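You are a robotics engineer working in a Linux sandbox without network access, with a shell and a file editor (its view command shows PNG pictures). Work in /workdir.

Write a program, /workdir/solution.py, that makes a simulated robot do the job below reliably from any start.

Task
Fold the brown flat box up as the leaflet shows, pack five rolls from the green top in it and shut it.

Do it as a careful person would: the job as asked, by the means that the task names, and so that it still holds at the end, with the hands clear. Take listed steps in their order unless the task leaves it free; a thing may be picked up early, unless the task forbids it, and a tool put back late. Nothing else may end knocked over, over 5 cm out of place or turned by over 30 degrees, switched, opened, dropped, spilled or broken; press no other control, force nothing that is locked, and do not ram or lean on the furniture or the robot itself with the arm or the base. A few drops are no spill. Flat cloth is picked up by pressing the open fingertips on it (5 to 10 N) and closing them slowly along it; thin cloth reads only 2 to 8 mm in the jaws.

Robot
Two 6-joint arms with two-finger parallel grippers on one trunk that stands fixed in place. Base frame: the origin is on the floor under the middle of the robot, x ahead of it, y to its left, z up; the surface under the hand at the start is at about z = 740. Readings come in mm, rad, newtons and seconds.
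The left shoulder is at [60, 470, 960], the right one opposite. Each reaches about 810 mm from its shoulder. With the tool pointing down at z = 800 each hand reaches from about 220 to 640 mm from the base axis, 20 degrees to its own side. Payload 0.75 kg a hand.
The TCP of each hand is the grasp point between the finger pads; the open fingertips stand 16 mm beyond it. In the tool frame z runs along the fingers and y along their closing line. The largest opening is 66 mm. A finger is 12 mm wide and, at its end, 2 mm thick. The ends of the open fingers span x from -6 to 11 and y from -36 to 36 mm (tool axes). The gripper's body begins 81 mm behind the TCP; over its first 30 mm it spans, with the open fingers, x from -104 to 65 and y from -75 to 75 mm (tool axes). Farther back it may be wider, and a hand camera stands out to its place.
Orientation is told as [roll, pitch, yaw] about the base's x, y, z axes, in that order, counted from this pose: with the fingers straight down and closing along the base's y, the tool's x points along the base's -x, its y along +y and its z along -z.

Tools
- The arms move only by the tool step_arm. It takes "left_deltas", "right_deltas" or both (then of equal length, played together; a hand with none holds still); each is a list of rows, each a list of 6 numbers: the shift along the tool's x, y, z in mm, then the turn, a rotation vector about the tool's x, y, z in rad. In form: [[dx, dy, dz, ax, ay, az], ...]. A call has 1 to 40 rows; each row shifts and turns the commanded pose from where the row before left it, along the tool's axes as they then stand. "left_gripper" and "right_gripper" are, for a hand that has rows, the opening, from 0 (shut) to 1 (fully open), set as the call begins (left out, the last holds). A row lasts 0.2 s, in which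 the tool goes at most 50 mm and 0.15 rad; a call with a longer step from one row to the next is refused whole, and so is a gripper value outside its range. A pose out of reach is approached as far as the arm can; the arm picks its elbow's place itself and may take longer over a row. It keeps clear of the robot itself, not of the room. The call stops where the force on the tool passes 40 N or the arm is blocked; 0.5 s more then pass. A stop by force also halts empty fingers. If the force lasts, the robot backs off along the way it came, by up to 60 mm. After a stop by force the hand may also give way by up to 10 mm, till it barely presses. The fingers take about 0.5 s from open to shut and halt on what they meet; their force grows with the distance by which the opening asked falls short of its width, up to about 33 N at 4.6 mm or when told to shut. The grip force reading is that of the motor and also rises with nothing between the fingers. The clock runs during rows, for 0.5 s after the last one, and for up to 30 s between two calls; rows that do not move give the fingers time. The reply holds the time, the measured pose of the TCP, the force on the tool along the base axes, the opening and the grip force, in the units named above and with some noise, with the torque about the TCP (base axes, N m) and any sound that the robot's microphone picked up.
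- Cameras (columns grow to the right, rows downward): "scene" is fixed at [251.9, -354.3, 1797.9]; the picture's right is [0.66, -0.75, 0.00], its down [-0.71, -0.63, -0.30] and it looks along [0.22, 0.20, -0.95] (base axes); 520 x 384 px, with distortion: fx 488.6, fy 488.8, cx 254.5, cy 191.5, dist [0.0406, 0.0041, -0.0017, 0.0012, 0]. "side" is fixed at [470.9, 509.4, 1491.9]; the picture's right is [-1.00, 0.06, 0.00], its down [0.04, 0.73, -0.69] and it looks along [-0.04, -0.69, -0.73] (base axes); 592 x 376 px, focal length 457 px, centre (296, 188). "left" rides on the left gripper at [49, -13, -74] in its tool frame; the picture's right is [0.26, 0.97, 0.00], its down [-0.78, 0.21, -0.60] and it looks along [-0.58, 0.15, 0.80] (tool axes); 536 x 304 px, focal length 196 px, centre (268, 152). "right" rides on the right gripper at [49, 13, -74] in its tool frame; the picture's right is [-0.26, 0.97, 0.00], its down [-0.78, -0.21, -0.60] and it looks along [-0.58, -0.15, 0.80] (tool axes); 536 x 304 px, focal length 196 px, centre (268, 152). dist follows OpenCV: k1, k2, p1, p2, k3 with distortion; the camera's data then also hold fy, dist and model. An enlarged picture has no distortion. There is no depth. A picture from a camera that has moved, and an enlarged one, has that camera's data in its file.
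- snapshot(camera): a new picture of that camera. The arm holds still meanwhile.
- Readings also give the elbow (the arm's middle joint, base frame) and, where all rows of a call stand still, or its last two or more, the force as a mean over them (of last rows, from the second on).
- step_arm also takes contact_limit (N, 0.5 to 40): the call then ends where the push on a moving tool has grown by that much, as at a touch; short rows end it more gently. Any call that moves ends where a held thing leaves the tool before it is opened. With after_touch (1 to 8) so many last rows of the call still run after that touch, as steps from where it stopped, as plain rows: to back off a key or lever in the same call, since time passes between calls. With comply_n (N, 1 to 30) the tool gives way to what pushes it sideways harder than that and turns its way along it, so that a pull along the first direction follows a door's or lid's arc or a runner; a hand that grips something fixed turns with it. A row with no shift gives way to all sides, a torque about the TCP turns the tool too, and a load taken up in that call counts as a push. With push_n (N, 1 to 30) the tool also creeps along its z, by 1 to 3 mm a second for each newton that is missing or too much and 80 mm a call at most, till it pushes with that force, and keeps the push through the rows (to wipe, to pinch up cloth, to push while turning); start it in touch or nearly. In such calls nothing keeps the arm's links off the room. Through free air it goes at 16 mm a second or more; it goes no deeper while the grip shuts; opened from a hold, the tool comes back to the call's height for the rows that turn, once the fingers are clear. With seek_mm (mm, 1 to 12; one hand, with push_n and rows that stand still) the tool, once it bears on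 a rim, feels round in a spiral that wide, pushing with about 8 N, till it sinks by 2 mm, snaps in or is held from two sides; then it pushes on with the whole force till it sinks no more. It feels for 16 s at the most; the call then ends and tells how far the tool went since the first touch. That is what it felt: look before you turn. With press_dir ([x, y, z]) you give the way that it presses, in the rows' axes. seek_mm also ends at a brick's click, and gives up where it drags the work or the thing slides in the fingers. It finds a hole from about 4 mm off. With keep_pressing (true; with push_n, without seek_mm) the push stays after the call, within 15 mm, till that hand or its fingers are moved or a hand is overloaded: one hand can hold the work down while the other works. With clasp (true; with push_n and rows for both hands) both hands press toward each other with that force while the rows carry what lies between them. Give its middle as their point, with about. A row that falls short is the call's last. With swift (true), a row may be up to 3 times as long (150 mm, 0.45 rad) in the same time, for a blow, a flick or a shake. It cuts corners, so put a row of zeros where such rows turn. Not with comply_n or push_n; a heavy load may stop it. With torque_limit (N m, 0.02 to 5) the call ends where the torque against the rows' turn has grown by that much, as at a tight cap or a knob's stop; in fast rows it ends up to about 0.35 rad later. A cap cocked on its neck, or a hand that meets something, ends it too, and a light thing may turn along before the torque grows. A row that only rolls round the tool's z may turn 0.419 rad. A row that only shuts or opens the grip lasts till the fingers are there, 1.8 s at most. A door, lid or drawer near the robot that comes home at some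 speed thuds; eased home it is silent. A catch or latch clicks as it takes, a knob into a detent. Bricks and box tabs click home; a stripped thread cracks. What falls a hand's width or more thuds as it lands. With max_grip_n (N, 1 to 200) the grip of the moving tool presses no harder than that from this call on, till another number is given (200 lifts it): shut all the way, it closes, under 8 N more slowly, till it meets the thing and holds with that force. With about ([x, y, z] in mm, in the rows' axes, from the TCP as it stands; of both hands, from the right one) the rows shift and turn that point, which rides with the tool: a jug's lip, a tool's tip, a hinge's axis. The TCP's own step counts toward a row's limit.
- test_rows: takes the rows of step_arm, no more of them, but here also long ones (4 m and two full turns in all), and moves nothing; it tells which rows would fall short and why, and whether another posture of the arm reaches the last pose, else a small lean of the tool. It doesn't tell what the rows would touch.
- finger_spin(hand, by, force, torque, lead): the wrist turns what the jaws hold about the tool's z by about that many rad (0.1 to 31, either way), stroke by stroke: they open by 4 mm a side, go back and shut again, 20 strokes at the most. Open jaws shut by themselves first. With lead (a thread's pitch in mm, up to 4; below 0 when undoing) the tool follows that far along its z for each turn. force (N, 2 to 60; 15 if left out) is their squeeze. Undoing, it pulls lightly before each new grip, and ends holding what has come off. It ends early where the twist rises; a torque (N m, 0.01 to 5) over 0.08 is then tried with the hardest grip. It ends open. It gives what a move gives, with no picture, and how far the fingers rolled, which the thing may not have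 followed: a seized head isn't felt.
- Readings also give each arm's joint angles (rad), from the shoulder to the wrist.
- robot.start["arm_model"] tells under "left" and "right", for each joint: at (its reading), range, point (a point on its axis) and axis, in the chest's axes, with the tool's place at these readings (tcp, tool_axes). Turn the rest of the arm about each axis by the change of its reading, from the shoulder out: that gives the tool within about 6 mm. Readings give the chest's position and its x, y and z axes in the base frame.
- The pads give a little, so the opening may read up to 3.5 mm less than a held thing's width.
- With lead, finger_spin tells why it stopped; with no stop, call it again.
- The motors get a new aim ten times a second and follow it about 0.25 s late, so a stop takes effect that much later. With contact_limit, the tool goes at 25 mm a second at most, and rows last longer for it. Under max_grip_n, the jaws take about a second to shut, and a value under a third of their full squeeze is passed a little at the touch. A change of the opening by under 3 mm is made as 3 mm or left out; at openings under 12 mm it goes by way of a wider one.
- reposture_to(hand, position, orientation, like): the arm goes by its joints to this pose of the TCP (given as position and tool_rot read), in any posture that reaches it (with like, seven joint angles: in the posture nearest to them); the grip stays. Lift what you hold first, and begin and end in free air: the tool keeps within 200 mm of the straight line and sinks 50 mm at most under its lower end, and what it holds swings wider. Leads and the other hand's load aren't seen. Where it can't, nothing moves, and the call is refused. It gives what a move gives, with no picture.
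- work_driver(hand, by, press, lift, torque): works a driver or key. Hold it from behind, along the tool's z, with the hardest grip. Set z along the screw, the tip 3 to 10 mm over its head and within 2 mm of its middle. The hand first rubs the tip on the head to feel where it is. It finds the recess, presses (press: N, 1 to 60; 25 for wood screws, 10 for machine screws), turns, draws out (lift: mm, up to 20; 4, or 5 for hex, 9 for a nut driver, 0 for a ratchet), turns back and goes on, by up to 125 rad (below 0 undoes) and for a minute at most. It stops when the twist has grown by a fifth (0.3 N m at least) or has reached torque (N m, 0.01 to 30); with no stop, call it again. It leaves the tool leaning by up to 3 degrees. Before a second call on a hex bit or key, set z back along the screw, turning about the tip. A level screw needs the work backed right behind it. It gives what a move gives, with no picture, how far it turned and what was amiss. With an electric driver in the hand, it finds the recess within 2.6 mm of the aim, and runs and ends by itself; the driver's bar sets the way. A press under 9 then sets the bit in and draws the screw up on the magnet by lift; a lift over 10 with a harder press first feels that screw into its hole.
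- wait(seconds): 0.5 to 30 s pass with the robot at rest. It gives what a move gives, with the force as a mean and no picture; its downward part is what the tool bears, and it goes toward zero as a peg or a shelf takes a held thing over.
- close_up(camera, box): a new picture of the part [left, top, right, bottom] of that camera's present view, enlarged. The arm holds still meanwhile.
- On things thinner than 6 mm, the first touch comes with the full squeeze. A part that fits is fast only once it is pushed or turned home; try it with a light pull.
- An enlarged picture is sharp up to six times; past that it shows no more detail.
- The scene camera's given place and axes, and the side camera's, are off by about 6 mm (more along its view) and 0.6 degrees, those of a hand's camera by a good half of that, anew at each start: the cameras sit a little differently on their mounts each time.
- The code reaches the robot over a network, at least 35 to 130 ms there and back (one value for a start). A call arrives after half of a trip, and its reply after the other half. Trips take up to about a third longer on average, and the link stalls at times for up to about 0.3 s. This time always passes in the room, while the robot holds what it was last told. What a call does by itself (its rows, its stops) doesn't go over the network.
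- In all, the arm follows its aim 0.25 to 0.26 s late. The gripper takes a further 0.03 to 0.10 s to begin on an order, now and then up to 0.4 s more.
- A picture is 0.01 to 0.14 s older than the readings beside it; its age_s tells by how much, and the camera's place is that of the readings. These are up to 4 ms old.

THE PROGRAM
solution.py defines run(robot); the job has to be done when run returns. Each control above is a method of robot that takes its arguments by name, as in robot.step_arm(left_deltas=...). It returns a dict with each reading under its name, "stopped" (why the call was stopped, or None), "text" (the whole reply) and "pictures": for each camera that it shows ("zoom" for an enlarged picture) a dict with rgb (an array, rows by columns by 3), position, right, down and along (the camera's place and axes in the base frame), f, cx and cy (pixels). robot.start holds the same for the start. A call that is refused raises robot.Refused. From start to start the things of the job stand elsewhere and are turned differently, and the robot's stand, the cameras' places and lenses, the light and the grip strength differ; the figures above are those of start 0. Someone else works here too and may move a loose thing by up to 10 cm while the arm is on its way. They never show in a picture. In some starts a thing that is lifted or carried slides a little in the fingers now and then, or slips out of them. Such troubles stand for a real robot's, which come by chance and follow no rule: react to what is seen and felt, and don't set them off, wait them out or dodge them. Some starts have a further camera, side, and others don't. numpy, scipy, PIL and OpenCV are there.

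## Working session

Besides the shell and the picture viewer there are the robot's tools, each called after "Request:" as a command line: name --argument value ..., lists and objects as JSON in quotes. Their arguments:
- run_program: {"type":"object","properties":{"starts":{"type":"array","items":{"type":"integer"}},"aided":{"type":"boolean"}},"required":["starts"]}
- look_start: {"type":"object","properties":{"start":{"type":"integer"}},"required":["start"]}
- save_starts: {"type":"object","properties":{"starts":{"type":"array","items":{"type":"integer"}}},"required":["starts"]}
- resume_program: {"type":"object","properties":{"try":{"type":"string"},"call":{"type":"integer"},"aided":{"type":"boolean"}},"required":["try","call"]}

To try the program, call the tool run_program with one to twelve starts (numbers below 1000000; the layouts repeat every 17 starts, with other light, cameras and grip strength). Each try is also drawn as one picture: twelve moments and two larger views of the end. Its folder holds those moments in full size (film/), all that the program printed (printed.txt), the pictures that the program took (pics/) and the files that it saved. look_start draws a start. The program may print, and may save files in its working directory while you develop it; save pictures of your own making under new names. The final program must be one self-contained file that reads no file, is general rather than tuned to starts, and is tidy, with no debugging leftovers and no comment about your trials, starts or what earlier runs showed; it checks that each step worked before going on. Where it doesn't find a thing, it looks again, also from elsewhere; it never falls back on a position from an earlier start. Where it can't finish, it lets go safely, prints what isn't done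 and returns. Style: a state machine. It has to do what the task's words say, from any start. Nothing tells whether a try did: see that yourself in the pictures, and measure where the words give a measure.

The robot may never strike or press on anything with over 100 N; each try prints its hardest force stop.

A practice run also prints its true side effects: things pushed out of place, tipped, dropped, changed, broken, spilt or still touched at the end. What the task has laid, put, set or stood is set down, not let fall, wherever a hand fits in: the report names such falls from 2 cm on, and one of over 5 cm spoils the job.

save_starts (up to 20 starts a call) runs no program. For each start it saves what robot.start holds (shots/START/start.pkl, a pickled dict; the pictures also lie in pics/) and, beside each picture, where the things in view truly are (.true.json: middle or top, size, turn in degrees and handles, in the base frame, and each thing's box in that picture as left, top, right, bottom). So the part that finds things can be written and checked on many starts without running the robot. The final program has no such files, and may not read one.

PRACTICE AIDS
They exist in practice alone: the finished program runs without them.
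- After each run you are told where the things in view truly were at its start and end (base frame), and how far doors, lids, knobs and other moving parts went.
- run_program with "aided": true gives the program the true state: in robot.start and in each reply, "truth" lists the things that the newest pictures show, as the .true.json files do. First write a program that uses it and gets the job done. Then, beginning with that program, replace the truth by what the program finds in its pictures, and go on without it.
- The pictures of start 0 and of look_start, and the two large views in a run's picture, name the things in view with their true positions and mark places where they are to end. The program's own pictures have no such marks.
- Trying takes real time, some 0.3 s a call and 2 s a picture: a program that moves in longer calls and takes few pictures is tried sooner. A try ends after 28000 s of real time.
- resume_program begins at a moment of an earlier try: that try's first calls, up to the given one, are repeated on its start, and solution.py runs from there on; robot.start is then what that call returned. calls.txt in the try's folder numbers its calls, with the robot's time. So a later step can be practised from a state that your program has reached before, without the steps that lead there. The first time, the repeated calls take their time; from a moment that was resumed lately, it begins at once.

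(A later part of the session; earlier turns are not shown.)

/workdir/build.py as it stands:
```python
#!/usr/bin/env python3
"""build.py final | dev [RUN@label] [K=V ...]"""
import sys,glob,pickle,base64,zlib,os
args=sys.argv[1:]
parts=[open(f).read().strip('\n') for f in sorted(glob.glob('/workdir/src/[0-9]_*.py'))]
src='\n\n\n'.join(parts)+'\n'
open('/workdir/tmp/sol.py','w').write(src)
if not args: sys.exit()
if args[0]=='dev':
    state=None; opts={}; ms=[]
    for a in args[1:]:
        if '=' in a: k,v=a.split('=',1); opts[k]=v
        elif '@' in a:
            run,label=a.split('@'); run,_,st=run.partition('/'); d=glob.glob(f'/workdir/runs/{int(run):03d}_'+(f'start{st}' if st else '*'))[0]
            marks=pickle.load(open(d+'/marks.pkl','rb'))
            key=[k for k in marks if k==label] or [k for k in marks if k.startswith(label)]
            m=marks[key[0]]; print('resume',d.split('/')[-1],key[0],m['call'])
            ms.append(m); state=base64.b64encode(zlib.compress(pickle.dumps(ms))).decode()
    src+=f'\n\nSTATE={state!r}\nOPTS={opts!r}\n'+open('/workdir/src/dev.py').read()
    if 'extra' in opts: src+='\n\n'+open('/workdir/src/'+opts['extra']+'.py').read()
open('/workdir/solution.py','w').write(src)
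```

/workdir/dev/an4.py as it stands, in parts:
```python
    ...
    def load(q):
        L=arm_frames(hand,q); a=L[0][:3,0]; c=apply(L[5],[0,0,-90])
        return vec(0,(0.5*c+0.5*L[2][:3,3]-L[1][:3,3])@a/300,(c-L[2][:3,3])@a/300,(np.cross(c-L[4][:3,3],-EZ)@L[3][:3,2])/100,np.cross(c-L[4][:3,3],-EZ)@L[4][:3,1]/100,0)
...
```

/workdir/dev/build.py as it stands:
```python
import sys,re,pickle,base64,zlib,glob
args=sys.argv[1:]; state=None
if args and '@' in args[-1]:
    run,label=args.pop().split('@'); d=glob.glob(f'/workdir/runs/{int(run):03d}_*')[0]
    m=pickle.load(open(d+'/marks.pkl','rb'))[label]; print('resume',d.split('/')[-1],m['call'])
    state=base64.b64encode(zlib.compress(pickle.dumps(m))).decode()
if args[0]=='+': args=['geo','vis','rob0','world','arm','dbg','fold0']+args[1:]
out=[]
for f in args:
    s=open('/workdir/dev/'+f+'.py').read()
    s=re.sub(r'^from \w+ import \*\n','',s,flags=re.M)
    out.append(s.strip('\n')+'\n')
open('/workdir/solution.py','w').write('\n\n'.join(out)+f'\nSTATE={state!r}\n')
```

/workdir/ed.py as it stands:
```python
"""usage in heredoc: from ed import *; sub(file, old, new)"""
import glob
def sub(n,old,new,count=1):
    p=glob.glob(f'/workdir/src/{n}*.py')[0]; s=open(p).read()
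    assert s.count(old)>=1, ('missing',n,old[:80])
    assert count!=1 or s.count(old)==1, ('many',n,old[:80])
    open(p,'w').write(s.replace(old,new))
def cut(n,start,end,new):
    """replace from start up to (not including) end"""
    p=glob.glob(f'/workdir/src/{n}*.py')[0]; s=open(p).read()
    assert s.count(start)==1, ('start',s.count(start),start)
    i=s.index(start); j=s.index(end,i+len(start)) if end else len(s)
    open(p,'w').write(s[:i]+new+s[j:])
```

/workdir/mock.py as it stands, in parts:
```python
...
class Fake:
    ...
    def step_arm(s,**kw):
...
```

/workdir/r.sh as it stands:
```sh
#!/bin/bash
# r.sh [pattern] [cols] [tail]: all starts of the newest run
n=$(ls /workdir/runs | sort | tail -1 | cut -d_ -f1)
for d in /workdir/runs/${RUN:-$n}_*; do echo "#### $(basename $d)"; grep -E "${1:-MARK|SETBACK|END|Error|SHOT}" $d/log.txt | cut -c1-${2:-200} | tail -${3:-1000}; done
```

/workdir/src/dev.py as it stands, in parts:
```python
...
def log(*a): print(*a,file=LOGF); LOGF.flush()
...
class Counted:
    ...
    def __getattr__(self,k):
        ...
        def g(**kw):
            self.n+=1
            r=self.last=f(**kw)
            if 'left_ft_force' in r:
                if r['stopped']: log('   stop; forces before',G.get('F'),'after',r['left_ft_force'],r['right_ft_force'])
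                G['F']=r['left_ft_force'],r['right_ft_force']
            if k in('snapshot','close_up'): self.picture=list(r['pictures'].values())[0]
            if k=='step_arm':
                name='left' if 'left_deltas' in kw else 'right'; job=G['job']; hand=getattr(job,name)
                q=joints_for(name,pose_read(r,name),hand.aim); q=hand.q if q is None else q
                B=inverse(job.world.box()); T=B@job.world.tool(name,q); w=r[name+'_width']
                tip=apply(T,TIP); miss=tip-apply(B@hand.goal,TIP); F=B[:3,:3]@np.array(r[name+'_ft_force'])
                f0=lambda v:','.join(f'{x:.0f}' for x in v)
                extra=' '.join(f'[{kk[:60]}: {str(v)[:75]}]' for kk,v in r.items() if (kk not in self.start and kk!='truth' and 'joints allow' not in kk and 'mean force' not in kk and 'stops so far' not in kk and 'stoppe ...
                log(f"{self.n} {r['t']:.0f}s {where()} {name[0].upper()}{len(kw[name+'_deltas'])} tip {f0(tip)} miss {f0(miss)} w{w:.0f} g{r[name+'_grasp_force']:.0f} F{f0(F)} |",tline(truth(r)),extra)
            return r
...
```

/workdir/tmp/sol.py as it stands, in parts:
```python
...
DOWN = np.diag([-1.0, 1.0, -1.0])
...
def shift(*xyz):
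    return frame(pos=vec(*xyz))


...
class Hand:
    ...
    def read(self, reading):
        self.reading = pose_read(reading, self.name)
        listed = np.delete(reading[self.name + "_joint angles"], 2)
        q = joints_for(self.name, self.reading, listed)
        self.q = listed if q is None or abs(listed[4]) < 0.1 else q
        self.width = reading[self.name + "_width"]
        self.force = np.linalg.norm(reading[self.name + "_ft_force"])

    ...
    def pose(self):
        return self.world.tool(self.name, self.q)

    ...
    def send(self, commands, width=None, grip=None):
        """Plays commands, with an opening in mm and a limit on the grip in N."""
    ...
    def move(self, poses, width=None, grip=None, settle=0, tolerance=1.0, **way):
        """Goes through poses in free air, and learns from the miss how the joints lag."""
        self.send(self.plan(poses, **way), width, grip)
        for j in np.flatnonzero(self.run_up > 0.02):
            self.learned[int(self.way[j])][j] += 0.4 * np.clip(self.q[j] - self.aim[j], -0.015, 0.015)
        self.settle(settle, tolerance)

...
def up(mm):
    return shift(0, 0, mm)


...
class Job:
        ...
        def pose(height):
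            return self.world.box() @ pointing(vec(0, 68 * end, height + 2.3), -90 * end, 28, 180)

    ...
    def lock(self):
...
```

Request:
resume_program --try "075_start1" --call 390 --aided true

```text
start 1: the program ran to its end; ended at 713 s after 53 calls; force stops 0; side effects: none; picture: runs/076_start1/film.png
truly, at the start (base frame, mm): brown flat box middle [531.0, -317.0, 741.0], turned 179.0 degrees; roll middle [351.0, 13.0, 750.0], turned -102.0 degrees; brown flat box inside top [531.0, -319.0, 743.0], turned 179.0 degrees; roll middle [556.0, 134.0, 750.0], turned 54.0 degrees; roll middle [578.0, -17.0, 750.0], turned 122.0 degrees; roll middle [490.0, -44.0, 750.0], turned -22.0 degrees; roll middle [433.0, 121.0, 750.0], turned -58.0 degrees; brown flat box right side middle [398.0, -314.0, 741.0], turned to 0.0 degrees (shut 90.0, open 0.0); brown flat box right front ear middle [401.0, -207.0, 741.0], turned to -0.0 degrees (shut 90.0, open 0.0); brown flat box front wall middle [534.0, -209.0, 741.0], turned to -0.0 degrees (shut 90.0, open 0.0); brown flat box right back ear middle [396.0, -422.0, 741.0], turned to 0.0 degrees (shut 90.0, open 0.0); brown flat box back wall middle [529.0, -425.0, 741.0], turned to -0.0 degrees (shut 90.0, open 0.0); brown flat box wall top middle [534.0, -179.0, 741.0], turned to -0.0 degrees (shut 90.0, open 0.0); brown flat box inner wall middle [535.0, -150.0, 741.0], turned to -0.0 degrees (shut 90.0, open 0.0); brown flat box left side middle [665.0, -320.0, 741.0], turned to 0.0 degrees (shut 90.0, open 0.0); brown flat box left front ear middle [667.0, -212.0, 741.0], turned to -0.0 degrees (shut 90.0, open 0.0)
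truly, at the end (base frame, mm): brown flat box middle [397.0, -80.0, 742.0], turned -180.0 degrees; roll middle [330.0, 215.0, 750.0], turned 44.0 degrees; brown flat box inside top [397.0, -81.0, 743.0], turned -180.0 degrees; roll middle [398.0, 213.0, 750.0], turned -52.0 degrees; roll middle [460.0, 214.0, 750.0], turned -77.0 degrees; roll middle [526.0, 215.0, 750.0], turned 163.0 degrees; roll middle [593.0, 215.0, 750.0], turned 2.0 degrees; brown flat box left side middle [504.0, -80.0, 768.0], turned to 88.8 degrees (shut 90.0, open 0.0); brown flat box left back ear middle [475.0, -158.0, 769.0], turned to 89.2 degrees (shut 90.0, open 0.0); brown flat box wall top middle [397.0, -1.0, 795.0], turned to 79.6 degrees (shut 90.0, open 0.0); brown flat box front wall middle [397.0, 2.0, 768.0], turned to 89.6 degrees (shut 90.0, open 0.0); brown flat box right front ear middle [319.0, -1.0, 769.0], turned to 89.6 degrees (shut 90.0, open 0.0); brown flat box inner wall middle [397.0, -5.0, 770.0], turned to 99.5 degrees (shut 90.0, open 0.0); brown flat box left front ear middle [475.0, -1.0, 769.0], turned to 89.6 degrees (shut 90.0, open 0.0); brown flat box back wall middle [397.0, -188.0, 742.0], turned to -0.1 degrees (shut 90.0, open 0.0); brown flat box right side middle [290.0, -80.0, 768.0], turned to 88.8 degrees (shut 90.0, open 0.0)
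truly, parts that move: brown flat box right side turns from 90 (shut) to 0 (open) degrees: 0 at the start, 0 to 92 on the way, 88.8 at the end; brown flat box right front ear turns from 90 (shut) to 0 (open) degrees: -0 at the start, -0.2 to 168.5 on the way, 89.6 at the end; brown flat box front wall turns from 90 (shut) to 0 (open) degrees: -0 at the start, -0.3 to 90.5 on the way, 89.6 at the end; brown flat box right back ear turns from 90 (shut) to 0 (open) degrees: 0 at the start, -0.2 to 167.8 on the way, 87.6 at the end; brown flat box back wall turns from 90 (shut) to 0 (open) degrees: -0 at the start, -0.4 to 0.2 on the way, -0.1 at the end; brown flat box wall top turns from 90 (shut) to 0 (open) degrees: -0 at the start, -0 to 97.9 on the way, 79.6 at the end; brown flat box inner wall turns from 90 (shut) to 0 (open) degrees: -0 at the start, -1.4 to 109.7 on the way, 99.5 at the end; brown flat box left side turns from 90 (shut) to 0 (open) degrees: 0 at the start, 0 to 91.5 on the way, 88.8 at the end
```

```bash
cd /workdir; cat > lock.sh <<'E'
#!/bin/bash
./r.sh "roll_lip_over|click_tabs|close_walls|SETBACK|hold_front|END" 260 | sed -E 's/ (FBE|NBE|NFE|FFE|NS|FS)=(8[7-9]|9[0-2])//g' | sed -n '/####/p;/SEE right/,$p' | cut -c1-170
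E
chmod +x lock.sh; ./lock.sh
```

```text
#### 076_start1
417 SEE right roll_lip_over:1486 ok clash 0.01 0.1s box 399 -82 -0.8 err [-6.  -5.5  0.2] rim=62/81 inner=20/9
418 681s roll_lip_over:1491 L3 tip -36,70,42 miss -1,5,-6 w40 g0 F-8,13,8 | front=90 inner=11 rim=92 box 405 -75 -1 
419 682s roll_lip_over:1491 L3 tip -35,69,31 miss -0,5,-5 w40 g1 F-7,13,9 | front=90 inner=23 rim=98 box 405 -75 -1 
420 684s roll_lip_over:1491 L3 tip -36,71,22 miss -1,5,-6 w35 g1 F1,-2,1 | front=90 inner=42 rim=98 box 405 -74 -1 [stopped: stopped in row 3 (left hand): the held thing 
421 684s roll_lip_over:1491 L1 tip -36,70,22 miss -1,5,-6 w35 g2 F4,-3,4 | front=90 inner=41 rim=98 box 405 -75 -1 
422 686s roll_lip_over:1491 L3 tip -41,68,20 miss -6,2,-0 w32 g1 F-10,16,5 | front=90 inner=50 rim=96 box 400 -78 -1 
423 687s roll_lip_over:1491 L2 tip -40,68,19 miss -5,-1,4 w28 g3 F-9,19,7 | front=90 inner=55 rim=98 box 401 -80 -1 
424 689s close_walls:1500 L1 tip -40,68,19 miss -5,-1,4 w52 g1 F-3,7,0 | front=88 inner=46 rim=94 box 401 -80 -1 
425 690s close_walls:1501 L4 tip -38,68,24 miss -3,-6,8 w52 g1 F-11,23,5 | front=88 inner=45 rim=94 box 401 -76 -1 
426 691s close_walls:1501 L1 tip -36,71,21 miss -1,-3,5 w52 g1 F-1,-2,6 | front=88 inner=44 rim=89 box 400 -73 -2 
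427 693s close_walls:1502 L1 tip -36,75,13 miss -1,1,-1 w44 g19 F-7,12,3 | front=88 inner=62 rim=83 box 400 -74 -2 
428 694s close_walls:1503 L1 tip -36,74,10 miss -1,0,-3 w37 g18 F-2,2,8 | front=90 inner=79 rim=76 box 400 -76 -2 
429 695s close_walls:1504 L3 tip -37,74,12 miss -2,-1,-1 w15 g20 F-6,11,6 | front=90 inner=110 rim=70 box 400 -86 -1 UP 743 1 
430 697s click_tabs:1518 L2 tip -36,73,14 miss -1,-1,1 w36 g0 F5,-8,1 | front=90 inner=109 rim=70 box 400 -87 -1 
431 699s click_tabs:1519 L5 tip -40,76,31 miss -0,-2,8 w36 g0 F8,-16,-6 | front=90 inner=109 rim=70 box 400 -86 -1 
432 699s click_tabs:1519 L1 tip -41,76,28 miss -1,-2,4 w36 g0 F2,-4,4 | front=90 inner=109 rim=70 box 400 -86 -1 
433 701s click_tabs:1520 L3 tip -41,76,27 miss -1,-2,4 w9 g21 F-5,9,5 | front=90 inner=109 rim=70 box 401 -81 -1 UP 745 3 
434 702s click_tabs:1523 L4 tip -42,77,26 miss -2,-1,3 w9 g21 F-6,15,7 | front=90 inner=109 rim=70 box 401 -79 0 
435 704s click_tabs:1523 L3 tip -42,77,26 miss -2,-1,3 w9 g21 F-6,17,7 | front=90 inner=108 rim=72 box 401 -80 0 
436 705s click_tabs:1523 L3 tip -43,77,26 miss -3,-1,3 w10 g21 F-7,19,9 | front=90 inner=102 rim=78 box 400 -80 0 
437 706s click_tabs:1523 L3 tip -43,75,27 miss -3,-3,4 w12 g21 F-7,20,7 | front=90 inner=101 rim=80 box 400 -82 0 [heard: click, click]
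438 707s click_tabs:1524 L3 tip -46,77,24 miss -6,-1,1 w9 g20 F7,-16,-6 | front=90 inner=101 rim=80 box 397 -80 0 
439 708s click_tabs:1525 L2 tip -46,77,24 miss -6,-1,1 w40 g0 F9,-17,-6 | front=90 inner=100 rim=80 box 397 -80 0 
440 709s click_tabs:1526 L2 tip -44,76,87 miss -4,-2,6 w40 g0 F-1,2,-7 | front=90 inner=100 rim=80 box 397 -80 0 
END real 44 offsets [ 0.2  0.   0.1  0.8  0.2 -0.6] [ 0.6 -0.3  0.9 -2.9  1.1 -1.4]
```

```bash
cd /workdir; grep -c "held thing" runs/07*/log.txt | grep -v ":0"; grep -h -A2 "held thing" runs/070*/log.txt | cut -c1-100 | head -60; grep -h "reposture" runs/0[67]*/calls.txt | head -5
```

```text
runs/070_start0/log.txt:11
runs/070_start1/log.txt:8
runs/070_start15/log.txt:6
runs/070_start3/log.txt:10
runs/070_start4/log.txt:4
runs/070_start5/log.txt:9
runs/070_start7/log.txt:9
runs/072_start1/log.txt:3
runs/072_start11/log.txt:4
runs/072_start3/log.txt:8
runs/072_start5/log.txt:4
runs/072_start7/log.txt:3
runs/074_start1/log.txt:1
runs/075_start1/log.txt:1
runs/076_start1/log.txt:1
119 176s fold:1078 R1 tip -99,3,20 miss 2,3,1 w44 g1 F-8,-1,2 | NS=76 box 480 -229 16 [stopped: stop
120 177s fold:1078 R1 tip -99,3,20 miss 3,3,0 w44 g2 F11,4,13 | NS=75 box 481 -229 16 
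121 178s fold:1082 R3 tip -105,-1,19 miss 2,-1,3 w55 g0 F12,4,0 | NS=46 box 484 -231 16 
--
187 274s fold:1078 R1 tip 109,-45,23 miss -3,-0,2 w50 g0 F-2,-2,1 | FBE=1 FS=27 NS=74 box 414 -257 -
188 275s fold:1078 R1 tip 108,-46,23 miss -3,-1,1 w50 g0 F-5,-5,5 | FBE=1 FS=27 NS=74 box 414 -257 -
189 277s fold:1082 R4 tip 120,-43,19 miss 2,2,4 w59 g0 F-8,-3,9 | FBE=1 FS=27 box 416 -257 -2 
--
206 304s fold:1078 R1 tip 108,-46,23 miss -1,-1,5 w44 g2 F-2,-2,2 | FBE=1 FS=68 NS=74 box 404 -252 -
207 305s fold:1078 R1 tip 107,-46,23 miss -1,-1,4 w44 g3 F-5,-4,8 | FBE=1 FS=67 NS=74 box 404 -252 -
208 307s fold:1082 R3 tip 115,-43,19 miss 2,2,4 w53 g0 F-5,-3,3 | FBE=1 FS=38 NS=74 box 405 -251 -3 
--
245 355s fold:1140 R3 tip -77,65,3 miss 2,0,2 w2 g33 F-1,-2,2 | FS=74 NFE=118 NS=84 box 399 -248 -4 
246 356s fold:1140 R1 tip -77,64,3 miss 2,0,2 w2 g33 F5,7,6 | FS=74 NFE=118 NS=84 box 399 -248 -4 
247 356s fold:1140 R1 tip -77,64,3 miss 2,0,2 w2 g33 F3,5,8 | FS=74 NFE=118 NS=84 box 399 -248 -4 
--
281 403s fold:1140 R3 tip 78,-67,3 miss -1,-3,2 w2 g33 F-3,-2,3 | FBE=119 FFE=59 FS=82 NS=75 box 413
   stop; forces before ([0.1, 0.7, -1.0], [-3.0, -1.9, 3.2]) after [-0.3, 0.0, 0.0] [-3.1, -1.7, 0.0
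282 404s fold:1140 R1 tip 78,-68,3 miss -1,-4,2 w2 g33 F-3,-2,0 | FBE=118 FFE=59 FS=82 NS=75 box 413
283 405s fold:1140 R1 tip 78,-67,3 miss -1,-3,2 w2 g33 F-2,-4,16 | FBE=118 FFE=59 FS=83 NS=75 box 41
284 406s fold:1140 R1 tip 78,-67,3 miss -1,-3,2 w2 g33 F-1,-2,18 | FBE=118 FFE=59 FS=83 NS=75 box 41
--
302 430s fold:1140 R1 tip -76,-71,3 miss 3,-7,2 w2 g33 F-0,0,6 | FBE=66 FS=73 NBE=115 NFE=64 NS=85 b
303 431s fold:1140 R1 tip -77,-70,3 miss 2,-6,2 w2 g33 F1,-9,21 | FBE=66 FS=73 NBE=115 NFE=64 NS=85 
304 432s fold:1140 R2 tip -77,-71,3 miss -0,-0,2 w15 g0 F-10,-6,22 | FBE=66 FS=73 NBE=98 NFE=64 NS=8
--
342 494s fold:1078 R1 tip -1,137,25 miss -1,-2,3 w51 g2 F-4,-1,1 | FBE=66 FFE=58 FS=73 front=2 inner
343 495s fold:1078 R1 tip 1,137,26 miss 1,-2,4 w51 g2 F1,2,3 | FBE=66 FFE=58 FS=73 front=3 inner=12 
344 497s fold:1082 R4 tip 5,143,18 miss 5,-2,3 w61 g0 F-2,-2,-3 | FBE=66 FFE=58 FS=73 inner=-1 NBE=6
--
433 650s fold:1078 R1 tip -98,-225,21 miss 1,2,1 w46 g0 F3,1,2 | FBE=66 NBE=62 NS=89 NW=30 box 434 -
434 651s fold:1078 R1 tip -98,-225,21 miss 1,2,0 w46 g0 F-7,0,11 | FBE=66 NBE=62 NS=89 NW=30 box 434
435 652s fold:1082 R3 tip -105,-226,18 miss 1,1,2 w56 g0 F6,7,5 | FBE=66 NBE=62 NS=89 NW=30 box 435 
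--
558 840s fold:1078 R1 tip 1,-291,20 miss 1,1,0 w44 g0 F3,5,0 | FBE=65 FW=89 NBE=62 NW=83 tuck=27 box
559 841s fold:1078 R1 tip 1,-291,20 miss 1,1,1 w44 g0 F-0,-2,4 | FBE=65 FW=89 NBE=62 NW=83 tuck=27 b
560 842s fold:1082 R3 tip 2,-297,17 miss 2,1,3 w54 g0 F6,3,2 | FBE=65 FW=89 NBE=62 NW=83 tuck=27 box
--
577 869s fold:1072 R5 tip -1,-274,15 miss -1,1,1 w34 g0 F2,3,6 | FBE=65 FS=89 FW=89 NBE=62 NW=83 tuc
578 870s fold:1072 R2 tip -1,-273,15 miss -1,2,0 w34 g0 F-5,-12,25 | FBE=65 FS=89 FW=89 NBE=62 NW=83
579 872s fold:1072 R3 tip -2,-268,9 miss -2,1,0 w18 g0 F-4,-12,25 | FBE=65 FS=89 FW=89 NBE=62 NS=89 
--
122 191s fold:1078 R1 tip -112,-1,23 miss 1,-1,1 w51 g0 F-0,-0,4 | NS=25 box 451 -318 0 [stopped: st
123 191s fold:1078 R1 tip -112,-0,22 miss 2,-0,0 w50 g0 F11,2,5 | NS=25 box 451 -318 0 
124 193s fold:1082 R3 tip -120,-0,19 miss -1,-0,3 w59 g0 F6,3,5 | NS=25 box 451 -318 0 
--
141 218s fold:1078 R1 tip -106,-0,20 miss 2,-0,2 w42 g0 F2,-0,5 | NS=94 box 450 -318 1 [stopped: sto
142 219s fold:1078 R1 tip -106,-0,20 miss 2,-0,1 w42 g0 F10,3,3 | NS=93 box 450 -318 1 
143 220s fold:1082 R3 tip -113,0,20 miss 1,0,4 w56 g2 F7,1,7 | NS=63 box 453 -318 1 
--
210 317s fold:1078 R1 tip 112,-44,24 miss -2,1,3 w49 g0 F-3,-1,0 | FBE=1 FS=27 NS=74 box 411 -252 -2
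211 318s fold:1078 R1 tip 112,-44,25 miss -1,1,4 w49 g0 F-4,-2,5 | FBE=1 FS=27 NS=74 box 411 -252 -2
212 319s fold:1082 R4 tip 122,-43,18 miss 3,2,4 w58 g0 F-12,-5,11 | FBE=1 FS=27 NS=74 box 413 -251 -
--
294 430s fold:1140 R3 tip -75,49,5 miss 4,4,4 w1 g20 F-2,-3,3 | back=-1 FS=74 front=1 NFE=140 NS=71 
295 431s fold:1140 R1 tip -75,48,4 miss 3,3,3 w2 g20 F5,8,8 | back=-1 FS=74 front=1 NFE=139 NS=72 bo
296 432s fold:1140 R1 tip -76,48,4 miss 3,3,3 w2 g20 F6,8,11 | back=-1 FS=74 front=1 NFE=139 NS=72 b
--
341 493s fold:1140 R1 tip 79,-68,3 miss -0,-4,2 w2 g20 F2,-0,3 | FBE=110 FFE=55 FS=86 NS=75 box 456 
342 494s fold:1140 R1 tip 79,-68,3 miss 0,-4,2 w2 g21 F5,-3,16 | FBE=110 FFE=55 FS=86 NS=75 box 456 
33 53.0 s reposture_to
47 75.0 s reposture_to
61 97.1 s reposture_to
79 117.3 s reposture_to
97 137.3 s reposture_to
```

```bash
cd /workdir; cat > src/x1.py <<'E'
def experiment(job):
    h=job.left; R=job.robot
    def cyc(tag):
        base=h.sent
        out=[]
        for d in ((0,0,25),(0,0,0),(0,0,-25),(0,0,0)):
            h.send([shift(*d)@base]*2); out.append(np.round(h.reading[:3,3]-h.sent[:3,3],1))
        log('CYC',tag,*out)
    def rep(pose,tag,like=True):
        t=R.last['t']
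        rpy=Rotation.from_matrix(pose[:3,:3]@DOWN.T).as_euler('xyz')
        kw=dict(like=list(R.last['left_joint angles'])) if like else {}
        r=R.reposture_to(hand='left',position=[float(v) for v in pose[:3,3]],orientation=[float(v) for v in rpy],**kw)
        h.read(r); h.sent=pose
        log('REP',tag,'dt',round(r['t']-t,2),np.round(h.reading[:3,3]-pose[:3,3],1),r['text'][:150].replace('\n',' '),[k for k in r if k not in R.start])
    h.move([up(20)@h.goal])
    cyc('before'); cyc('before2')
    rep(h.sent,'same'); cyc('after same')
    rep(up(-12)@h.sent,'down12'); cyc('after down')
    rep(up(5)@h.sent,'up5',False); cyc('after up')
    for i in range(2):
        r=R.step_arm(left_deltas=[[0,0,-10,0,0,0]]*4,contact_limit=0.5)
        h.read(r); log('STOP',r['stopped'],r['text'][:900]); h.sent=h.reading
        cyc('after stop')
        rep(h.sent,'sync'); cyc('after sync')
E
./build.py dev 075/1@lock truth=1 extra=x1
```

```text
resume 075_start1 lock.390 390
```

Request:
resume_program --try "075_start1" --call 390 --aided true

```text
start 1: the program ran to its end; ended at 682 s after 45 calls; force stops 0; side effects: band box is still touched; picture: runs/077_start1/film.png
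truly, at the start (base frame, mm): brown flat box middle [531.0, -317.0, 741.0], turned 179.0 degrees; roll middle [351.0, 13.0, 750.0], turned -102.0 degrees; brown flat box inside top [531.0, -319.0, 743.0], turned 179.0 degrees; roll middle [556.0, 134.0, 750.0], turned 54.0 degrees; roll middle [578.0, -17.0, 750.0], turned 122.0 degrees; roll middle [490.0, -44.0, 750.0], turned -22.0 degrees; roll middle [433.0, 121.0, 750.0], turned -58.0 degrees; brown flat box right side middle [398.0, -314.0, 741.0], turned to 0.0 degrees (shut 90.0, open 0.0); brown flat box right front ear middle [401.0, -207.0, 741.0], turned to -0.0 degrees (shut 90.0, open 0.0); brown flat box front wall middle [534.0, -209.0, 741.0], turned to -0.0 degrees (shut 90.0, open 0.0); brown flat box right back ear middle [396.0, -422.0, 741.0], turned to 0.0 degrees (shut 90.0, open 0.0); brown flat box back wall middle [529.0, -425.0, 741.0], turned to -0.0 degrees (shut 90.0, open 0.0); brown flat box wall top middle [534.0, -179.0, 741.0], turned to -0.0 degrees (shut 90.0, open 0.0); brown flat box inner wall middle [535.0, -150.0, 741.0], turned to -0.0 degrees (shut 90.0, open 0.0); brown flat box left side middle [665.0, -320.0, 741.0], turned to 0.0 degrees (shut 90.0, open 0.0); brown flat box left front ear middle [667.0, -212.0, 741.0], turned to -0.0 degrees (shut 90.0, open 0.0)
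truly, at the end (base frame, mm): brown flat box middle [404.0, -78.0, 741.0], turned 180.0 degrees; roll middle [330.0, 215.0, 750.0], turned 44.0 degrees; brown flat box inside top [404.0, -80.0, 743.0], turned 180.0 degrees; roll middle [398.0, 213.0, 750.0], turned -52.0 degrees; roll middle [460.0, 214.0, 750.0], turned -77.0 degrees; roll middle [526.0, 215.0, 750.0], turned 163.0 degrees; roll middle [593.0, 215.0, 750.0], turned 2.0 degrees; brown flat box back wall middle [404.0, -187.0, 742.0], turned to 0.2 degrees (shut 90.0, open 0.0); brown flat box inner wall middle [404.0, 55.0, 807.0], turned to 1.4 degrees (shut 90.0, open 0.0); brown flat box left back ear middle [492.0, -157.0, 777.0], turned to 90.0 degrees (shut 90.0, open 0.0); brown flat box wall top middle [404.0, 44.0, 780.0], turned to 24.7 degrees (shut 90.0, open 0.0); brown flat box right back ear middle [315.0, -157.0, 777.0], turned to 88.5 degrees (shut 90.0, open 0.0); brown flat box right front ear middle [315.0, 1.0, 777.0], turned to 88.4 degrees (shut 90.0, open 0.0); brown flat box front wall middle [404.0, 23.0, 759.0], turned to 41.6 degrees (shut 90.0, open 0.0); brown flat box left side middle [520.0, -79.0, 767.0], turned to 69.7 degrees (shut 90.0, open 0.0); brown flat box lid middle [403.0, -290.0, 742.0], turned to -0.2 degrees (shut 90.0, open 0.0)
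truly, parts that move: brown flat box right side turns from 90 (shut) to 0 (open) degrees: 0 at the start, 0 to 68.6 on the way, 68.6 at the end; brown flat box right front ear turns from 90 (shut) to 0 (open) degrees: -0 at the start, -0 to 88.4 on the way, 88.4 at the end; brown flat box front wall turns from 90 (shut) to 0 (open) degrees: -0 at the start, -0 to 41.7 on the way, 41.6 at the end; brown flat box right back ear turns from 90 (shut) to 0 (open) degrees: 0 at the start, 0 to 88.5 on the way, 88.5 at the end; brown flat box back wall turns from 90 (shut) to 0 (open) degrees: -0 at the start, -0 to 0.2 on the way, 0.2 at the end; brown flat box wall top turns from 90 (shut) to 0 (open) degrees: -0 at the start, -0 to 24.8 on the way, 24.7 at the end; brown flat box inner wall turns from 90 (shut) to 0 (open) degrees: -0 at the start, -0 to 1.4 on the way, 1.4 at the end; brown flat box left side turns from 90 (shut) to 0 (open) degrees: 0 at the start, 0 to 69.7 on the way, 69.7 at the end
```

```bash
cd /workdir; grep -vE "^[0-9]+ [0-9]+s " runs/077_start1/log.txt | cut -c1-400
```

```text
start keys ['stopped', 'text', 't', 'left_position', 'left_tool_rot']
CYC before [  2.3   1.5 -24.9] [  3.6   0.1 -12.4] [ 3.3 -0.8 -0.5] [  0.7   2.7 -18.2]
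CYC before2 [  0.7   1.4 -25.3] [  2.1  -0.5 -12.4] [ 2.4 -0.7 -1.3] [ -0.1   2.8 -19.5]
REP same dt 0.8 [ -1.6   2.1 -19.3] t: 649.0 left_position: [357.6, 44.1, 904.5] left_tool_rot: [-0.088, -0.014, 0.005] left_ft_force: [2.3, -3.9, -2.6] left_ft_torque: [-0.18, -0.18, -0 []
CYC after same [ -3.6   4.3 -28.5] [ -1.    1.2 -12.6] [-1.6  1.3 -2.1] [ -4.3   5.2 -20.2]
REP down12 dt 0.9 [-1.2  1.2 -7.6] t: 653.9 left_position: [358.0, 43.2, 904.2] left_tool_rot: [-0.101, -0.021, 0.005] left_ft_force: [1.4, -1.7, 2.9] left_ft_torque: [0.27, 0.1, 0.0] l []
CYC after down [ -2.7   3.6 -22.5] [-1.3  2.7 -8.8] [-0.8  2.3 -1.2] [ -3.8   6.2 -20.1]
REP up5 dt 0.8 [ -2.7   4.3 -19.8] t: 658.8 left_position: [356.5, 46.3, 897.0] left_tool_rot: [-0.083, -0.009, 0.005] left_ft_force: [-4.1, 6.0, -5.3] left_ft_torque: [-0.19, -0.2, 0.0 []
CYC after up [ -2.7   4.5 -29.9] [ -0.6   1.4 -12.6] [ 0.3  0.1 -1.9] [ -2.2   4.  -20.1]
   stop; forces before ([-5.8, 6.7, -5.1], [-0.7, 3.1, 28.7]) after [2.0, -1.5, 1.3] [-1.8, -3.4, 4.6]
STOP stopped in row 1 (left hand): the force on the tool changed by as much as was asked; the commanded pose now lies on the row's line, as far along as the tool got t: 663.8
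left_position: [357.8, 44.8, 897.6]
left_tool_rot: [-0.089, -0.013, 0.004]
left_ft_force: [2.0, -1.5, 1.3]
left_ft_torque: [0.22, 0.23, -0.02]
left_width: 66.0
left_grasp_force: 0.2
left_joint angles: [0.944, 0.581, 0.0, 1.265, 0.045, 1.216, 0.932]
left_elbow: [186.1, 295.9, 1177.9]
right_position: [412.3, -152.8, 762.7]
right_tool_rot: [0.038, 0.489, -1.592]
right_ft_force: [-1.8, -3.4, 4.6]
right_ft_torque: [-0.03, -0.04, -0.06]
right_width: 45.8
right_grasp_force: 0.5
right_joint angles: [0.578, 0.609, 0.0, 1.852, 0.846, 0.511, 1.463]
right_elbow: [244.9, -350.2, 1171.9]
left joints allow a turn about the tool's z of: [3.84, -2.094]
chest position: [0.1, -0.1, 960.0]
chest axes: [[1.0, 0.0, 0.0001], [0.0, 1.0, 0.0], [-0.0001, 0.0, 1.0]]
stopped in row 1 (left hand): the force on the tool changed by as much as was asked; the commanded pose now lies on the row's line, as far al
CYC after stop [ -0.4   0.6 -14.1] [ 2.3 -2.9  3.3] [ 2.1 -3.7  9.8] [ -1.9   1.  -11.8]
REP sync dt 0.8 [ -1.9   3.3 -11.2] t: 668.7 left_position: [355.9, 48.1, 886.4] left_tool_rot: [-0.072, -0.002, 0.005] left_ft_force: [-6.8, 8.3, -2.8] left_ft_torque: [-0.26, -0.13, 0. []
CYC after sync [ -2.7   4.9 -24.3] [-0.7  2.3 -8.6] [-0.6  2.2 -2.7] [ -3.3   6.  -20.8]
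   stop; forces before ([-3.7, 4.0, -4.9], [-1.4, -1.5, 1.9]) after [2.8, -5.1, 1.0] [-2.1, -2.0, 0.0]
STOP stopped in row 1 (left hand): the force on the tool changed by as much as was asked; the commanded pose now lies on the row's line, as far along as the tool got t: 673.5
left_position: [354.5, 50.7, 876.9]
left_tool_rot: [-0.053, 0.009, 0.007]
left_ft_force: [2.8, -5.1, 1.0]
left_ft_torque: [0.06, 0.15, -0.02]
left_width: 66.0
left_grasp_force: 0.0
left_joint angles: [0.944, 0.609, 0.0, 1.286, 0.04, 1.21, 0.935]
left_elbow: [189.1, 290.8, 1172.1]
right_position: [412.6, -152.5, 763.1]
right_tool_rot: [0.037, 0.488, -1.593]
right_ft_force: [-2.1, -2.0, 0.0]
right_ft_torque: [0.04, -0.15, -0.21]
right_width: 45.6
right_grasp_force: 0.1
right_joint angles: [0.579, 0.609, 0.0, 1.85, 0.841, 0.513, 1.47]
right_elbow: [244.9, -349.0, 1171.9]
left joints allow a turn about the tool's z of: [3.84, -2.094]
chest position: [0.2, -0.1, 960.0]
chest axes: [[1.0, 0.0, 0.0], [0.0, 1.0, 0.0], [0.0, 0.0, 1.0]]
stopped in row 1 (left hand): the force on the tool changed by as much as was asked; the commanded pose now lies on the row's line, as far along as the to
CYC after stop [ -2.    2.5 -15.6] [ 1.2 -2.1  3.9] [ 2.1 -2.9  9.9] [ -1.7   2.4 -11.1]
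REP sync dt 0.8 [ -1.7   2.2 -10.7] t: 678.3 left_position: [352.8, 52.9, 866.2] left_tool_rot: [-0.035, 0.021, 0.005] left_ft_force: [3.3, -3.8, 2.7] left_ft_torque: [0.22, 0.2, 0.0] le []
CYC after sync [ -4.4   6.1 -29.5] [-0.7  0.7 -7.9] [ 0.3 -0.2 -0.8] [ -3.2   5.  -21.8]
SHOT end FBE=90 FS=70 front=42 inner=1 NBE=88 NFE=88 rim=25 box 404 -78 0 [[330.0, 215.0, 750.0, 0.0], [398.0, 213.0, 750.0, 0.0], [460.0, 214.0, 750.0, 0.0], [526.0, 215.0, 750.0, 0.0], [593.0, 215.0, 750.0, 0.0]]
END real 21 offsets [ 0.2  0.   0.1  0.9  0.2 -0.6] [ 0.5 -0.3  0.9 -2.9  1.1 -1.4]
```

```bash
cd /workdir; grep -c reposture runs/075_start1/calls.txt; python3 - <<'E'
import pickle,numpy as np
np.set_printoptions(precision=1,suppress=True,linewidth=200)
for run in ('070_start1','070_start15','075_start1','076_start1'):
    M=pickle.load(open(f'runs/{run}/marks.pkl','rb'))
    for k,m in M.items():
        print(run,k,*(f"{h[0]} {m['hands'][h]['learned'][1][:3]*1e3} {m['hands'][h]['learned'][-1][:3]*1e3}" for h in ('left','right')))
E
python3 - <<'E'
from ed import *
sub('dev',"if r['stopped']: log('   stop; forces before'","if r['stopped']: log('   stop;',r['stopped'],'forces before'")
E
cat > src/x1.py <<'E'
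def experiment(job):
    h=job.left; R=job.robot
    def cyc(tag):
        base=h.sent
        out=[]
        for d in ((0,0,25),(0,0,0),(0,0,-25),(0,0,0)):
            h.send([shift(*d)@base]*2); out.append(np.round(h.reading[:3,3]-h.sent[:3,3],1))
        log('CYC',h.name,tag,*out)
    def rep(pose,tag,like=True):
        rpy=Rotation.from_matrix(pose[:3,:3]@DOWN.T).as_euler('xyz')
        r=R.reposture_to(hand=h.name,position=[float(v) for v in pose[:3,3]],orientation=[float(v) for v in rpy])
        h.read(r); h.sent=pose
    job.lock()
    for h in (job.left,job.right):
        h.move([up(30)@h.goal])
        cyc('before'); cyc('before2')
        rep(h.sent,'same'); cyc('after same'); cyc('after same')
E
./build.py dev 075/1@lock truth=1 extra=x1
```

```text
0
070_start1 survey.0 l [0. 0. 0.] [0. 0. 0.] r [0. 0. 0.] [0. 0. 0.]
070_start1 clear.16 l [ 1.6  7.5 -1.4] [-3.1 -1.3 -6. ] r [0.3 4.6 0.9] [-8.3 -0.6 -5.1]
070_start1 near_side.101 l [ 1.2  6.8 -2.8] [ -5.6  -0.2 -12.6] r [0.9 8.8 0.9] [-11.2  -2.6  -7.2]
070_start1 far_side.169 l [ 1.2  6.8 -2.8] [ -5.6  -0.2 -12.6] r [-2.1 -0.3  3.9] [-3.3 -3.1 -7.2]
070_start1 ears.260 l [ 1.2  6.8 -2.8] [ -5.6  -0.2 -12.6] r [1.1 2.2 8. ] [-2.4 -6.9  2.9]
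070_start1 ears.267 l [ 1.2  6.8 -2.8] [ -5.6  -0.2 -12.6] r [2.  5.3 8. ] [-8.4 -7.2  4.3]
070_start1 lip.366 l [ 1.2  6.8 -2.8] [ -5.6  -0.2 -12.6] r [ 0.4  3.4 -0.5] [-3.2 -1.9 -0.8]
070_start1 front_wall.405 l [ 1.2  6.8 -2.8] [ -5.6  -0.2 -12.6] r [1.6 5.4 2.9] [-2.6 -2.8 -0. ]
070_start1 lock.428 l [-0.1 12.6  0.8] [-4.3 -0.2 -4.5] r [1.6 1.2 2.5] [ 0.5 -2.  -0.6]
070_start1 front_wall.477 l [ 0.4 11.1  0.7] [-10.9  -3.3  -7. ] r [1.5 2.9 1.5] [-5.2 -3.7 -2.3]
070_start1 front_wall.491 l [ 0.4 11.1  0.7] [-10.9  -3.3  -7. ] r [1.2 2.1 1.5] [-11.2  -6.1   2.3]
070_start1 lock.507 l [1.4 5.1 0.7] [-10.9  -3.3  -1. ] r [ 1.  -4.7  1. ] [-6.8 -6.5  2.6]
070_start1 front_wall.546 l [ 0.7 -0.6  1.3] [-14.1  -7.7  -0.2] r [-0.5 -3.8 -1.8] [-8.3 -8.8  2.6]
070_start1 lock.562 l [ 0.3 -4.   1.3] [-14.1  -7.7   5.7] r [ 0.8 -1.3  3.6] [-5.5 -5.7 -0.2]
070_start1 front_wall.596 l [ 0.4 -9.3  4.9] [-15.9 -10.1   7.7] r [-1.3  0.5  1.4] [-7.5 -8.   2.1]
070_start1 lock.612 l [  0.5 -10.6   4.9] [-15.9 -10.1  12.5] r [ 0.  -1.   1.2] [-3.8 -6.  -1.2]
070_start15 survey.0 l [0. 0. 0.] [0. 0. 0.] r [0. 0. 0.] [0. 0. 0.]
070_start15 clear.16 l [1.1 3.6 0.6] [-3.5 -3.4  0.5] r [0.7 4.4 0. ] [-11.1   0.    2.7]
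070_start15 near_side.58 l [ 0.4  6.2 -4.5] [-4.8 -1.1 -3.8] r [0.7 4.4 0. ] [-11.1   0.    2.7]
070_start15 far_side.139 l [ 0.4  6.2 -4.5] [-4.8 -1.1 -3.8] r [1.8 0.2 4.8] [-3.4 -8.   2.2]
070_start15 ears.228 l [ 0.4  6.2 -4.5] [-4.8 -1.1 -3.8] r [1.8 4.9 7.7] [-1.7 -8.1  4.5]
070_start15 lip.308 l [ 0.4  6.2 -4.5] [-4.8 -1.1 -3.8] r [1.6 2.8 6.8] [-2.1 -1.7  5. ]
070_start15 lip.317 l [ 0.4  6.2 -4.5] [-4.8 -1.1 -3.8] r [2.1 3.3 9.1] [-6.6 -2.7  8. ]
070_start15 lip.326 l [ 0.4  6.2 -4.5] [-4.8 -1.1 -3.8] r [2.1 4.6 9.4] [-10.9  -2.6   7.8]
070_start15 lip.335 l [ 0.4  6.2 -4.5] [-4.8 -1.1 -3.8] r [4.  1.8 9.7] [-10.3  -6.   11.5]
070_start15 front_wall.374 l [ 0.4  6.2 -4.5] [-4.8 -1.1 -3.8] r [3.  2.5 2.6] [-3.5 -4.4  8.5]
070_start15 lock.397 l [-0.6 15.  -2.8] [-3.3 -1.1 -5.3] r [3.  1.9 1.4] [-1.2 -3.7  5.1]
070_start15 lid_flaps.443 l [-1.  11.   0.5] [-1.6  0.6 -2.6] r [1.  0.7 0.3] [-1.3 -4.5  4. ]
070_start15 back_ears.602 l [-1.  11.  -2.6] [-0.6  3.5 -2.6] r [1.7 1.8 4.3] [-1.5 -2.9 -2. ]
070_start15 back_wall.636 l [-0.7 19.  -2.6] [-0.6  4.7 -2.3] r [4.  3.2 5.7] [ 0.6 -4.5 -1.2]
070_start15 pack.654 l [-0.7 16.7 -0.4] [-1.   6.7 -4.7] r [7.2 3.3 5.7] [-3.2 -4.5  6. ]
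070_start15 shut.727 l [-2.  11.2  1.6] [-1.9  5.9 -3. ] r [7.2 3.3 5.7] [-3.2 -4.5  6. ]
070_start15 check.763 l [-2.4 10.2  3.2] [-0.8  4.6  0.4] r [6.  3.8 5.7] [-2.1 -4.5  6.1]
070_start15 shut.789 l [-0.5 11.2  6. ] [-2.9 -0.3  7.7] r [6.  2.2 5.7] [-6.9 -4.5  8.1]
070_start15 check.822 l [-2.3  8.2  6.5] [-3.   0.2  9.3] r [5.1 6.6 5.7] [-4.1 -4.5  3.6]
070_start15 shut.830 l [-1.8  8.2  7.9] [-3.8 -0.9  9.3] r [5.1 4.2 5.7] [-8.5 -4.5  6.5]
075_start1 lip.260 l [ 1.2  6.8 -2.8] [ -5.6  -0.2 -12.6] r [1.1 2.2 8. ] [-2.4 -6.9  2.9]
075_start1 back_ears.299 l [ 1.2  6.8 -2.8] [ -5.6  -0.2 -12.6] r [2.  4.9 4.8] [-1.6 -4.5  3.1]
075_start1 front_ears.344 l [ 1.6 14.9 -2.8] [ -5.6  -0.2 -12.6] r [1.  3.6 3.2] [-0.8 -6.4  1.7]
075_start1 front_wall.381 l [ 1.  16.7 -6.1] [ -4.5   3.4 -12.6] r [1.  3.7 5.5] [-0.8 -6.4  1.7]
075_start1 lock.390 l [ 0.3 15.6 -4.1] [-4.4  5.6 -5.9] r [1.  3.7 5.5] [-0.8 -6.4  1.7]
075_start1 lid_flaps.453 l [-1.1 19.4 -7.6] [-0.8 15.3 -7.1] r [-0.3  2.4  4.8] [-5.5 -8.7  7.5]
076_start1 lock.390 l [ 0.3 15.6 -4.1] [-4.4  5.6 -5.9] r [1.  3.7 5.5] [-0.8 -6.4  1.7]
076_start1 lid_flaps.442 l [ 0.1  5.6 -1.2] [-1.3 -9.2  3.4] r [-0.9  3.3  3.9] [ 0.4 -8.4  2.6]
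resume 075_start1 lock.390 390
```

Request:
resume_program --try "075_start1" --call 390 --aided true

```text
start 1: the program ran to its end; ended at 696 s after 41 calls; force stops 0; side effects: band box roll is still touched; picture: runs/078_start1/film.png
truly, at the start (base frame, mm): brown flat box middle [531.0, -317.0, 741.0], turned 179.0 degrees; roll middle [351.0, 13.0, 750.0], turned -102.0 degrees; brown flat box inside top [531.0, -319.0, 743.0], turned 179.0 degrees; roll middle [556.0, 134.0, 750.0], turned 54.0 degrees; roll middle [578.0, -17.0, 750.0], turned 122.0 degrees; roll middle [490.0, -44.0, 750.0], turned -22.0 degrees; roll middle [433.0, 121.0, 750.0], turned -58.0 degrees; brown flat box right side middle [398.0, -314.0, 741.0], turned to 0.0 degrees (shut 90.0, open 0.0); brown flat box right front ear middle [401.0, -207.0, 741.0], turned to -0.0 degrees (shut 90.0, open 0.0); brown flat box front wall middle [534.0, -209.0, 741.0], turned to -0.0 degrees (shut 90.0, open 0.0); brown flat box right back ear middle [396.0, -422.0, 741.0], turned to 0.0 degrees (shut 90.0, open 0.0); brown flat box back wall middle [529.0, -425.0, 741.0], turned to -0.0 degrees (shut 90.0, open 0.0); brown flat box wall top middle [534.0, -179.0, 741.0], turned to -0.0 degrees (shut 90.0, open 0.0); brown flat box inner wall middle [535.0, -150.0, 741.0], turned to -0.0 degrees (shut 90.0, open 0.0); brown flat box left side middle [665.0, -320.0, 741.0], turned to 0.0 degrees (shut 90.0, open 0.0); brown flat box left front ear middle [667.0, -212.0, 741.0], turned to -0.0 degrees (shut 90.0, open 0.0)
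truly, at the end (base frame, mm): brown flat box middle [405.0, -97.0, 741.0], turned 179.0 degrees; roll middle [330.0, 215.0, 750.0], turned 44.0 degrees; brown flat box inside top [405.0, -99.0, 743.0], turned 179.0 degrees; roll middle [398.0, 213.0, 750.0], turned -52.0 degrees; roll middle [460.0, 214.0, 750.0], turned -77.0 degrees; roll middle [526.0, 215.0, 750.0], turned 163.0 degrees; roll middle [593.0, 215.0, 750.0], turned 2.0 degrees; brown flat box front wall middle [407.0, 0.0, 764.0], turned to 55.5 degrees (shut 90.0, open 0.0); brown flat box wall top middle [407.0, 13.0, 788.0], turned to 56.7 degrees (shut 90.0, open 0.0); brown flat box right front ear middle [322.0, -16.0, 774.0], turned to 88.3 degrees (shut 90.0, open 0.0); brown flat box inner wall middle [407.0, -7.0, 809.0], turned to 25.7 degrees (shut 90.0, open 0.0); brown flat box left side middle [519.0, -99.0, 767.0], turned to 75.2 degrees (shut 90.0, open 0.0); brown flat box left back ear middle [489.0, -177.0, 775.0], turned to 89.6 degrees (shut 90.0, open 0.0); brown flat box left front ear middle [492.0, -20.0, 775.0], turned to 88.7 degrees (shut 90.0, open 0.0); brown flat box right side middle [292.0, -95.0, 767.0], turned to 75.5 degrees (shut 90.0, open 0.0); brown flat box right back ear middle [319.0, -175.0, 774.0], turned to 88.0 degrees (shut 90.0, open 0.0)
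truly, parts that move: brown flat box right side turns from 90 (shut) to 0 (open) degrees: 0 at the start, 0 to 92 on the way, 75.5 at the end; brown flat box right front ear turns from 90 (shut) to 0 (open) degrees: -0 at the start, -0 to 90.1 on the way, 88.3 at the end; brown flat box front wall turns from 90 (shut) to 0 (open) degrees: -0 at the start, -0 to 90.5 on the way, 55.5 at the end; brown flat box right back ear turns from 90 (shut) to 0 (open) degrees: 0 at the start, 0 to 88.5 on the way, 88 at the end; brown flat box back wall turns from 90 (shut) to 0 (open) degrees: -0 at the start, -0.4 to 0.2 on the way, -0 at the end; brown flat box wall top turns from 90 (shut) to 0 (open) degrees: -0 at the start, -0 to 98 on the way, 56.7 at the end; brown flat box inner wall turns from 90 (shut) to 0 (open) degrees: -0 at the start, -0 to 52.9 on the way, 25.7 at the end; brown flat box left side turns from 90 (shut) to 0 (open) degrees: 0 at the start, 0 to 91.5 on the way, 75.2 at the end
```

```bash
cd /workdir; grep -vE "^[0-9]+ [0-9]+s " runs/078_start1/log.txt | cut -c1-400; ./lock.sh | head -32
```

```text
start keys ['stopped', 'text', 't', 'left_position', 'left_tool_rot']
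=== MARK lock.390 real 0
417 SEE right roll_lip_over:1486 ok clash 0.01 0.1s box 399 -82 -0.8 err [-5.6 -5.2  0.2] rim=62/83 inner=20/8
    truth used ['rim', 'inner'] True
   stop; stopped in row 3 (left hand): the held thing left the tool; the commanded pose is now the measured one forces before ([-8.2, 12.9, 8.5], [0.4, 1.4, -6.1]) after [-1.4, -0.2, 1.0] [-0.1, -0.8, -1.0]
!!! SETBACK lock a pose is out of the left hand's reach joints:806 <- plan:826 <- move:894 <- close_walls:1501 <- roll_lip_over:1493 <- lock:1670
~^^^^^
  File "solution.py", line 1493, in roll_lip_over
    self.close_walls(across)
    ~~~~~~~~~~~~~~~~^^^^^^^^
  File "solution.py", line 1501, in close_walls
    hand.move([across.inner(vec(-33, 0, 8), roll, 52)], step=8, twist=0.08, settle=1)
    ~~~~~~~~~^^^^^^^^^^^^^^^^^^^^^^^^^^^^^^^^^^^^^^^^^^^^^^^^^^^^^^^^^^^^^^^^^^^^^^^^
  File "solution.py", line 894, in move
    self.send(self.plan(poses, **way), width, grip)
              ~~~~~~~~~^^^^^^^^^^^^^^
  File "solution.py", line 826, in plan
    q = self.joints(pose)
  File "solution.py", line 806, in joints
    raise Setback(f"a pose is out of the {self.name} hand's reach")
<run_path>.Setback: a pose is out of the left hand's reach

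SHOT end FBE=90 FFE=89 FS=75 front=56 inner=26 NBE=88 NFE=88 NS=76 rim=57 box 405 -97 -1 [[330.0, 215.0, 750.0, 0.0], [398.0, 213.0, 750.0, 0.0], [460.0, 214.0, 750.0, 0.0], [526.0, 215.0, 750.0, 0.0], [593.0, 215.0, 750.0, 0.0]]
END real 33 offsets [ 0.2  0.   0.1  0.9  0.2 -0.6] [ 0.5 -0.3  0.9 -2.9  1.1 -1.4]
#### 078_start1
417 SEE right roll_lip_over:1486 ok clash 0.01 0.1s box 399 -82 -0.8 err [-5.6 -5.2  0.2] rim=62/83 inner=20/8
418 680s roll_lip_over:1491 L3 tip -37,70,41 miss -2,5,-6 w40 g0 F-9,13,8 | front=90 inner=10 rim=92 box 406 -75 -1 
419 682s roll_lip_over:1491 L3 tip -36,69,31 miss -1,4,-6 w40 g1 F-8,13,8 | front=90 inner=24 rim=98 box 406 -75 -1 
420 683s roll_lip_over:1491 L3 tip -35,70,23 miss -0,5,-5 w35 g2 F-1,-0,1 | front=90 inner=40 rim=98 box 406 -75 -1 [stopped: stopped in row 3 (left hand): the held thing
421 684s roll_lip_over:1491 L1 tip -38,70,24 miss -3,5,-4 w35 g2 F-5,11,5 | front=90 inner=40 rim=98 box 404 -74 -1 
422 686s roll_lip_over:1491 L3 tip -41,67,21 miss -6,0,-0 w32 g1 F-8,15,6 | front=90 inner=49 rim=97 box 402 -79 -1 
423 687s roll_lip_over:1491 L2 tip -41,68,18 miss -6,-1,3 w30 g3 F-9,18,9 | front=90 inner=53 rim=98 box 402 -79 -1 
424 689s close_walls:1500 L1 tip -41,68,18 miss -6,-1,3 w52 g0 F-3,5,1 | front=88 inner=44 rim=94 box 402 -77 -1 
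425 690s close_walls:1501 L4 tip -38,70,20 miss -3,-4,4 w53 g2 F-12,24,3 | front=87 inner=42 rim=84 box 404 -72 -2 UP 745 3 
426 691s close_walls:1501 L1 tip -36,72,18 miss -1,-2,2 w53 g2 F-8,14,3 | front=87 inner=43 rim=84 box 405 -71 -2 UP 745 2 
427 692s close_walls:1502 L1 tip -37,74,12 miss -2,-0,-2 w51 g19 F-3,3,4 | front=87 inner=51 rim=80 box 404 -72 -2 
428 693s close_walls:1503 L1 tip -37,74,12 miss -2,-0,-1 w51 g18 F-7,14,6 | front=87 inner=51 rim=80 box 404 -72 -2 
429 694s close_walls:1504 L3 tip -37,74,12 miss -2,-0,-1 w51 g18 F-5,14,5 | front=87 inner=51 rim=79 box 404 -72 -2 
430 696s close_walls:1500 L1 tip -36,73,16 miss -1,-1,3 w52 g0 F-11,22,2 | FS=75 front=56 inner=26 NS=76 rim=57 box 405 -97 -1 
!!! SETBACK lock a pose is out of the left hand's reach joints:806 <- plan:826 <- move:894 <- close_walls:1501 <- roll_lip_over:1493 <- lock:1670
  File "solution.py", line 1493, in roll_lip_over
    self.close_walls(across)
  File "solution.py", line 1501, in close_walls
END real 33 offsets [ 0.2  0.   0.1  0.9  0.2 -0.6] [ 0.5 -0.3  0.9 -2.9  1.1 -1.4]
```

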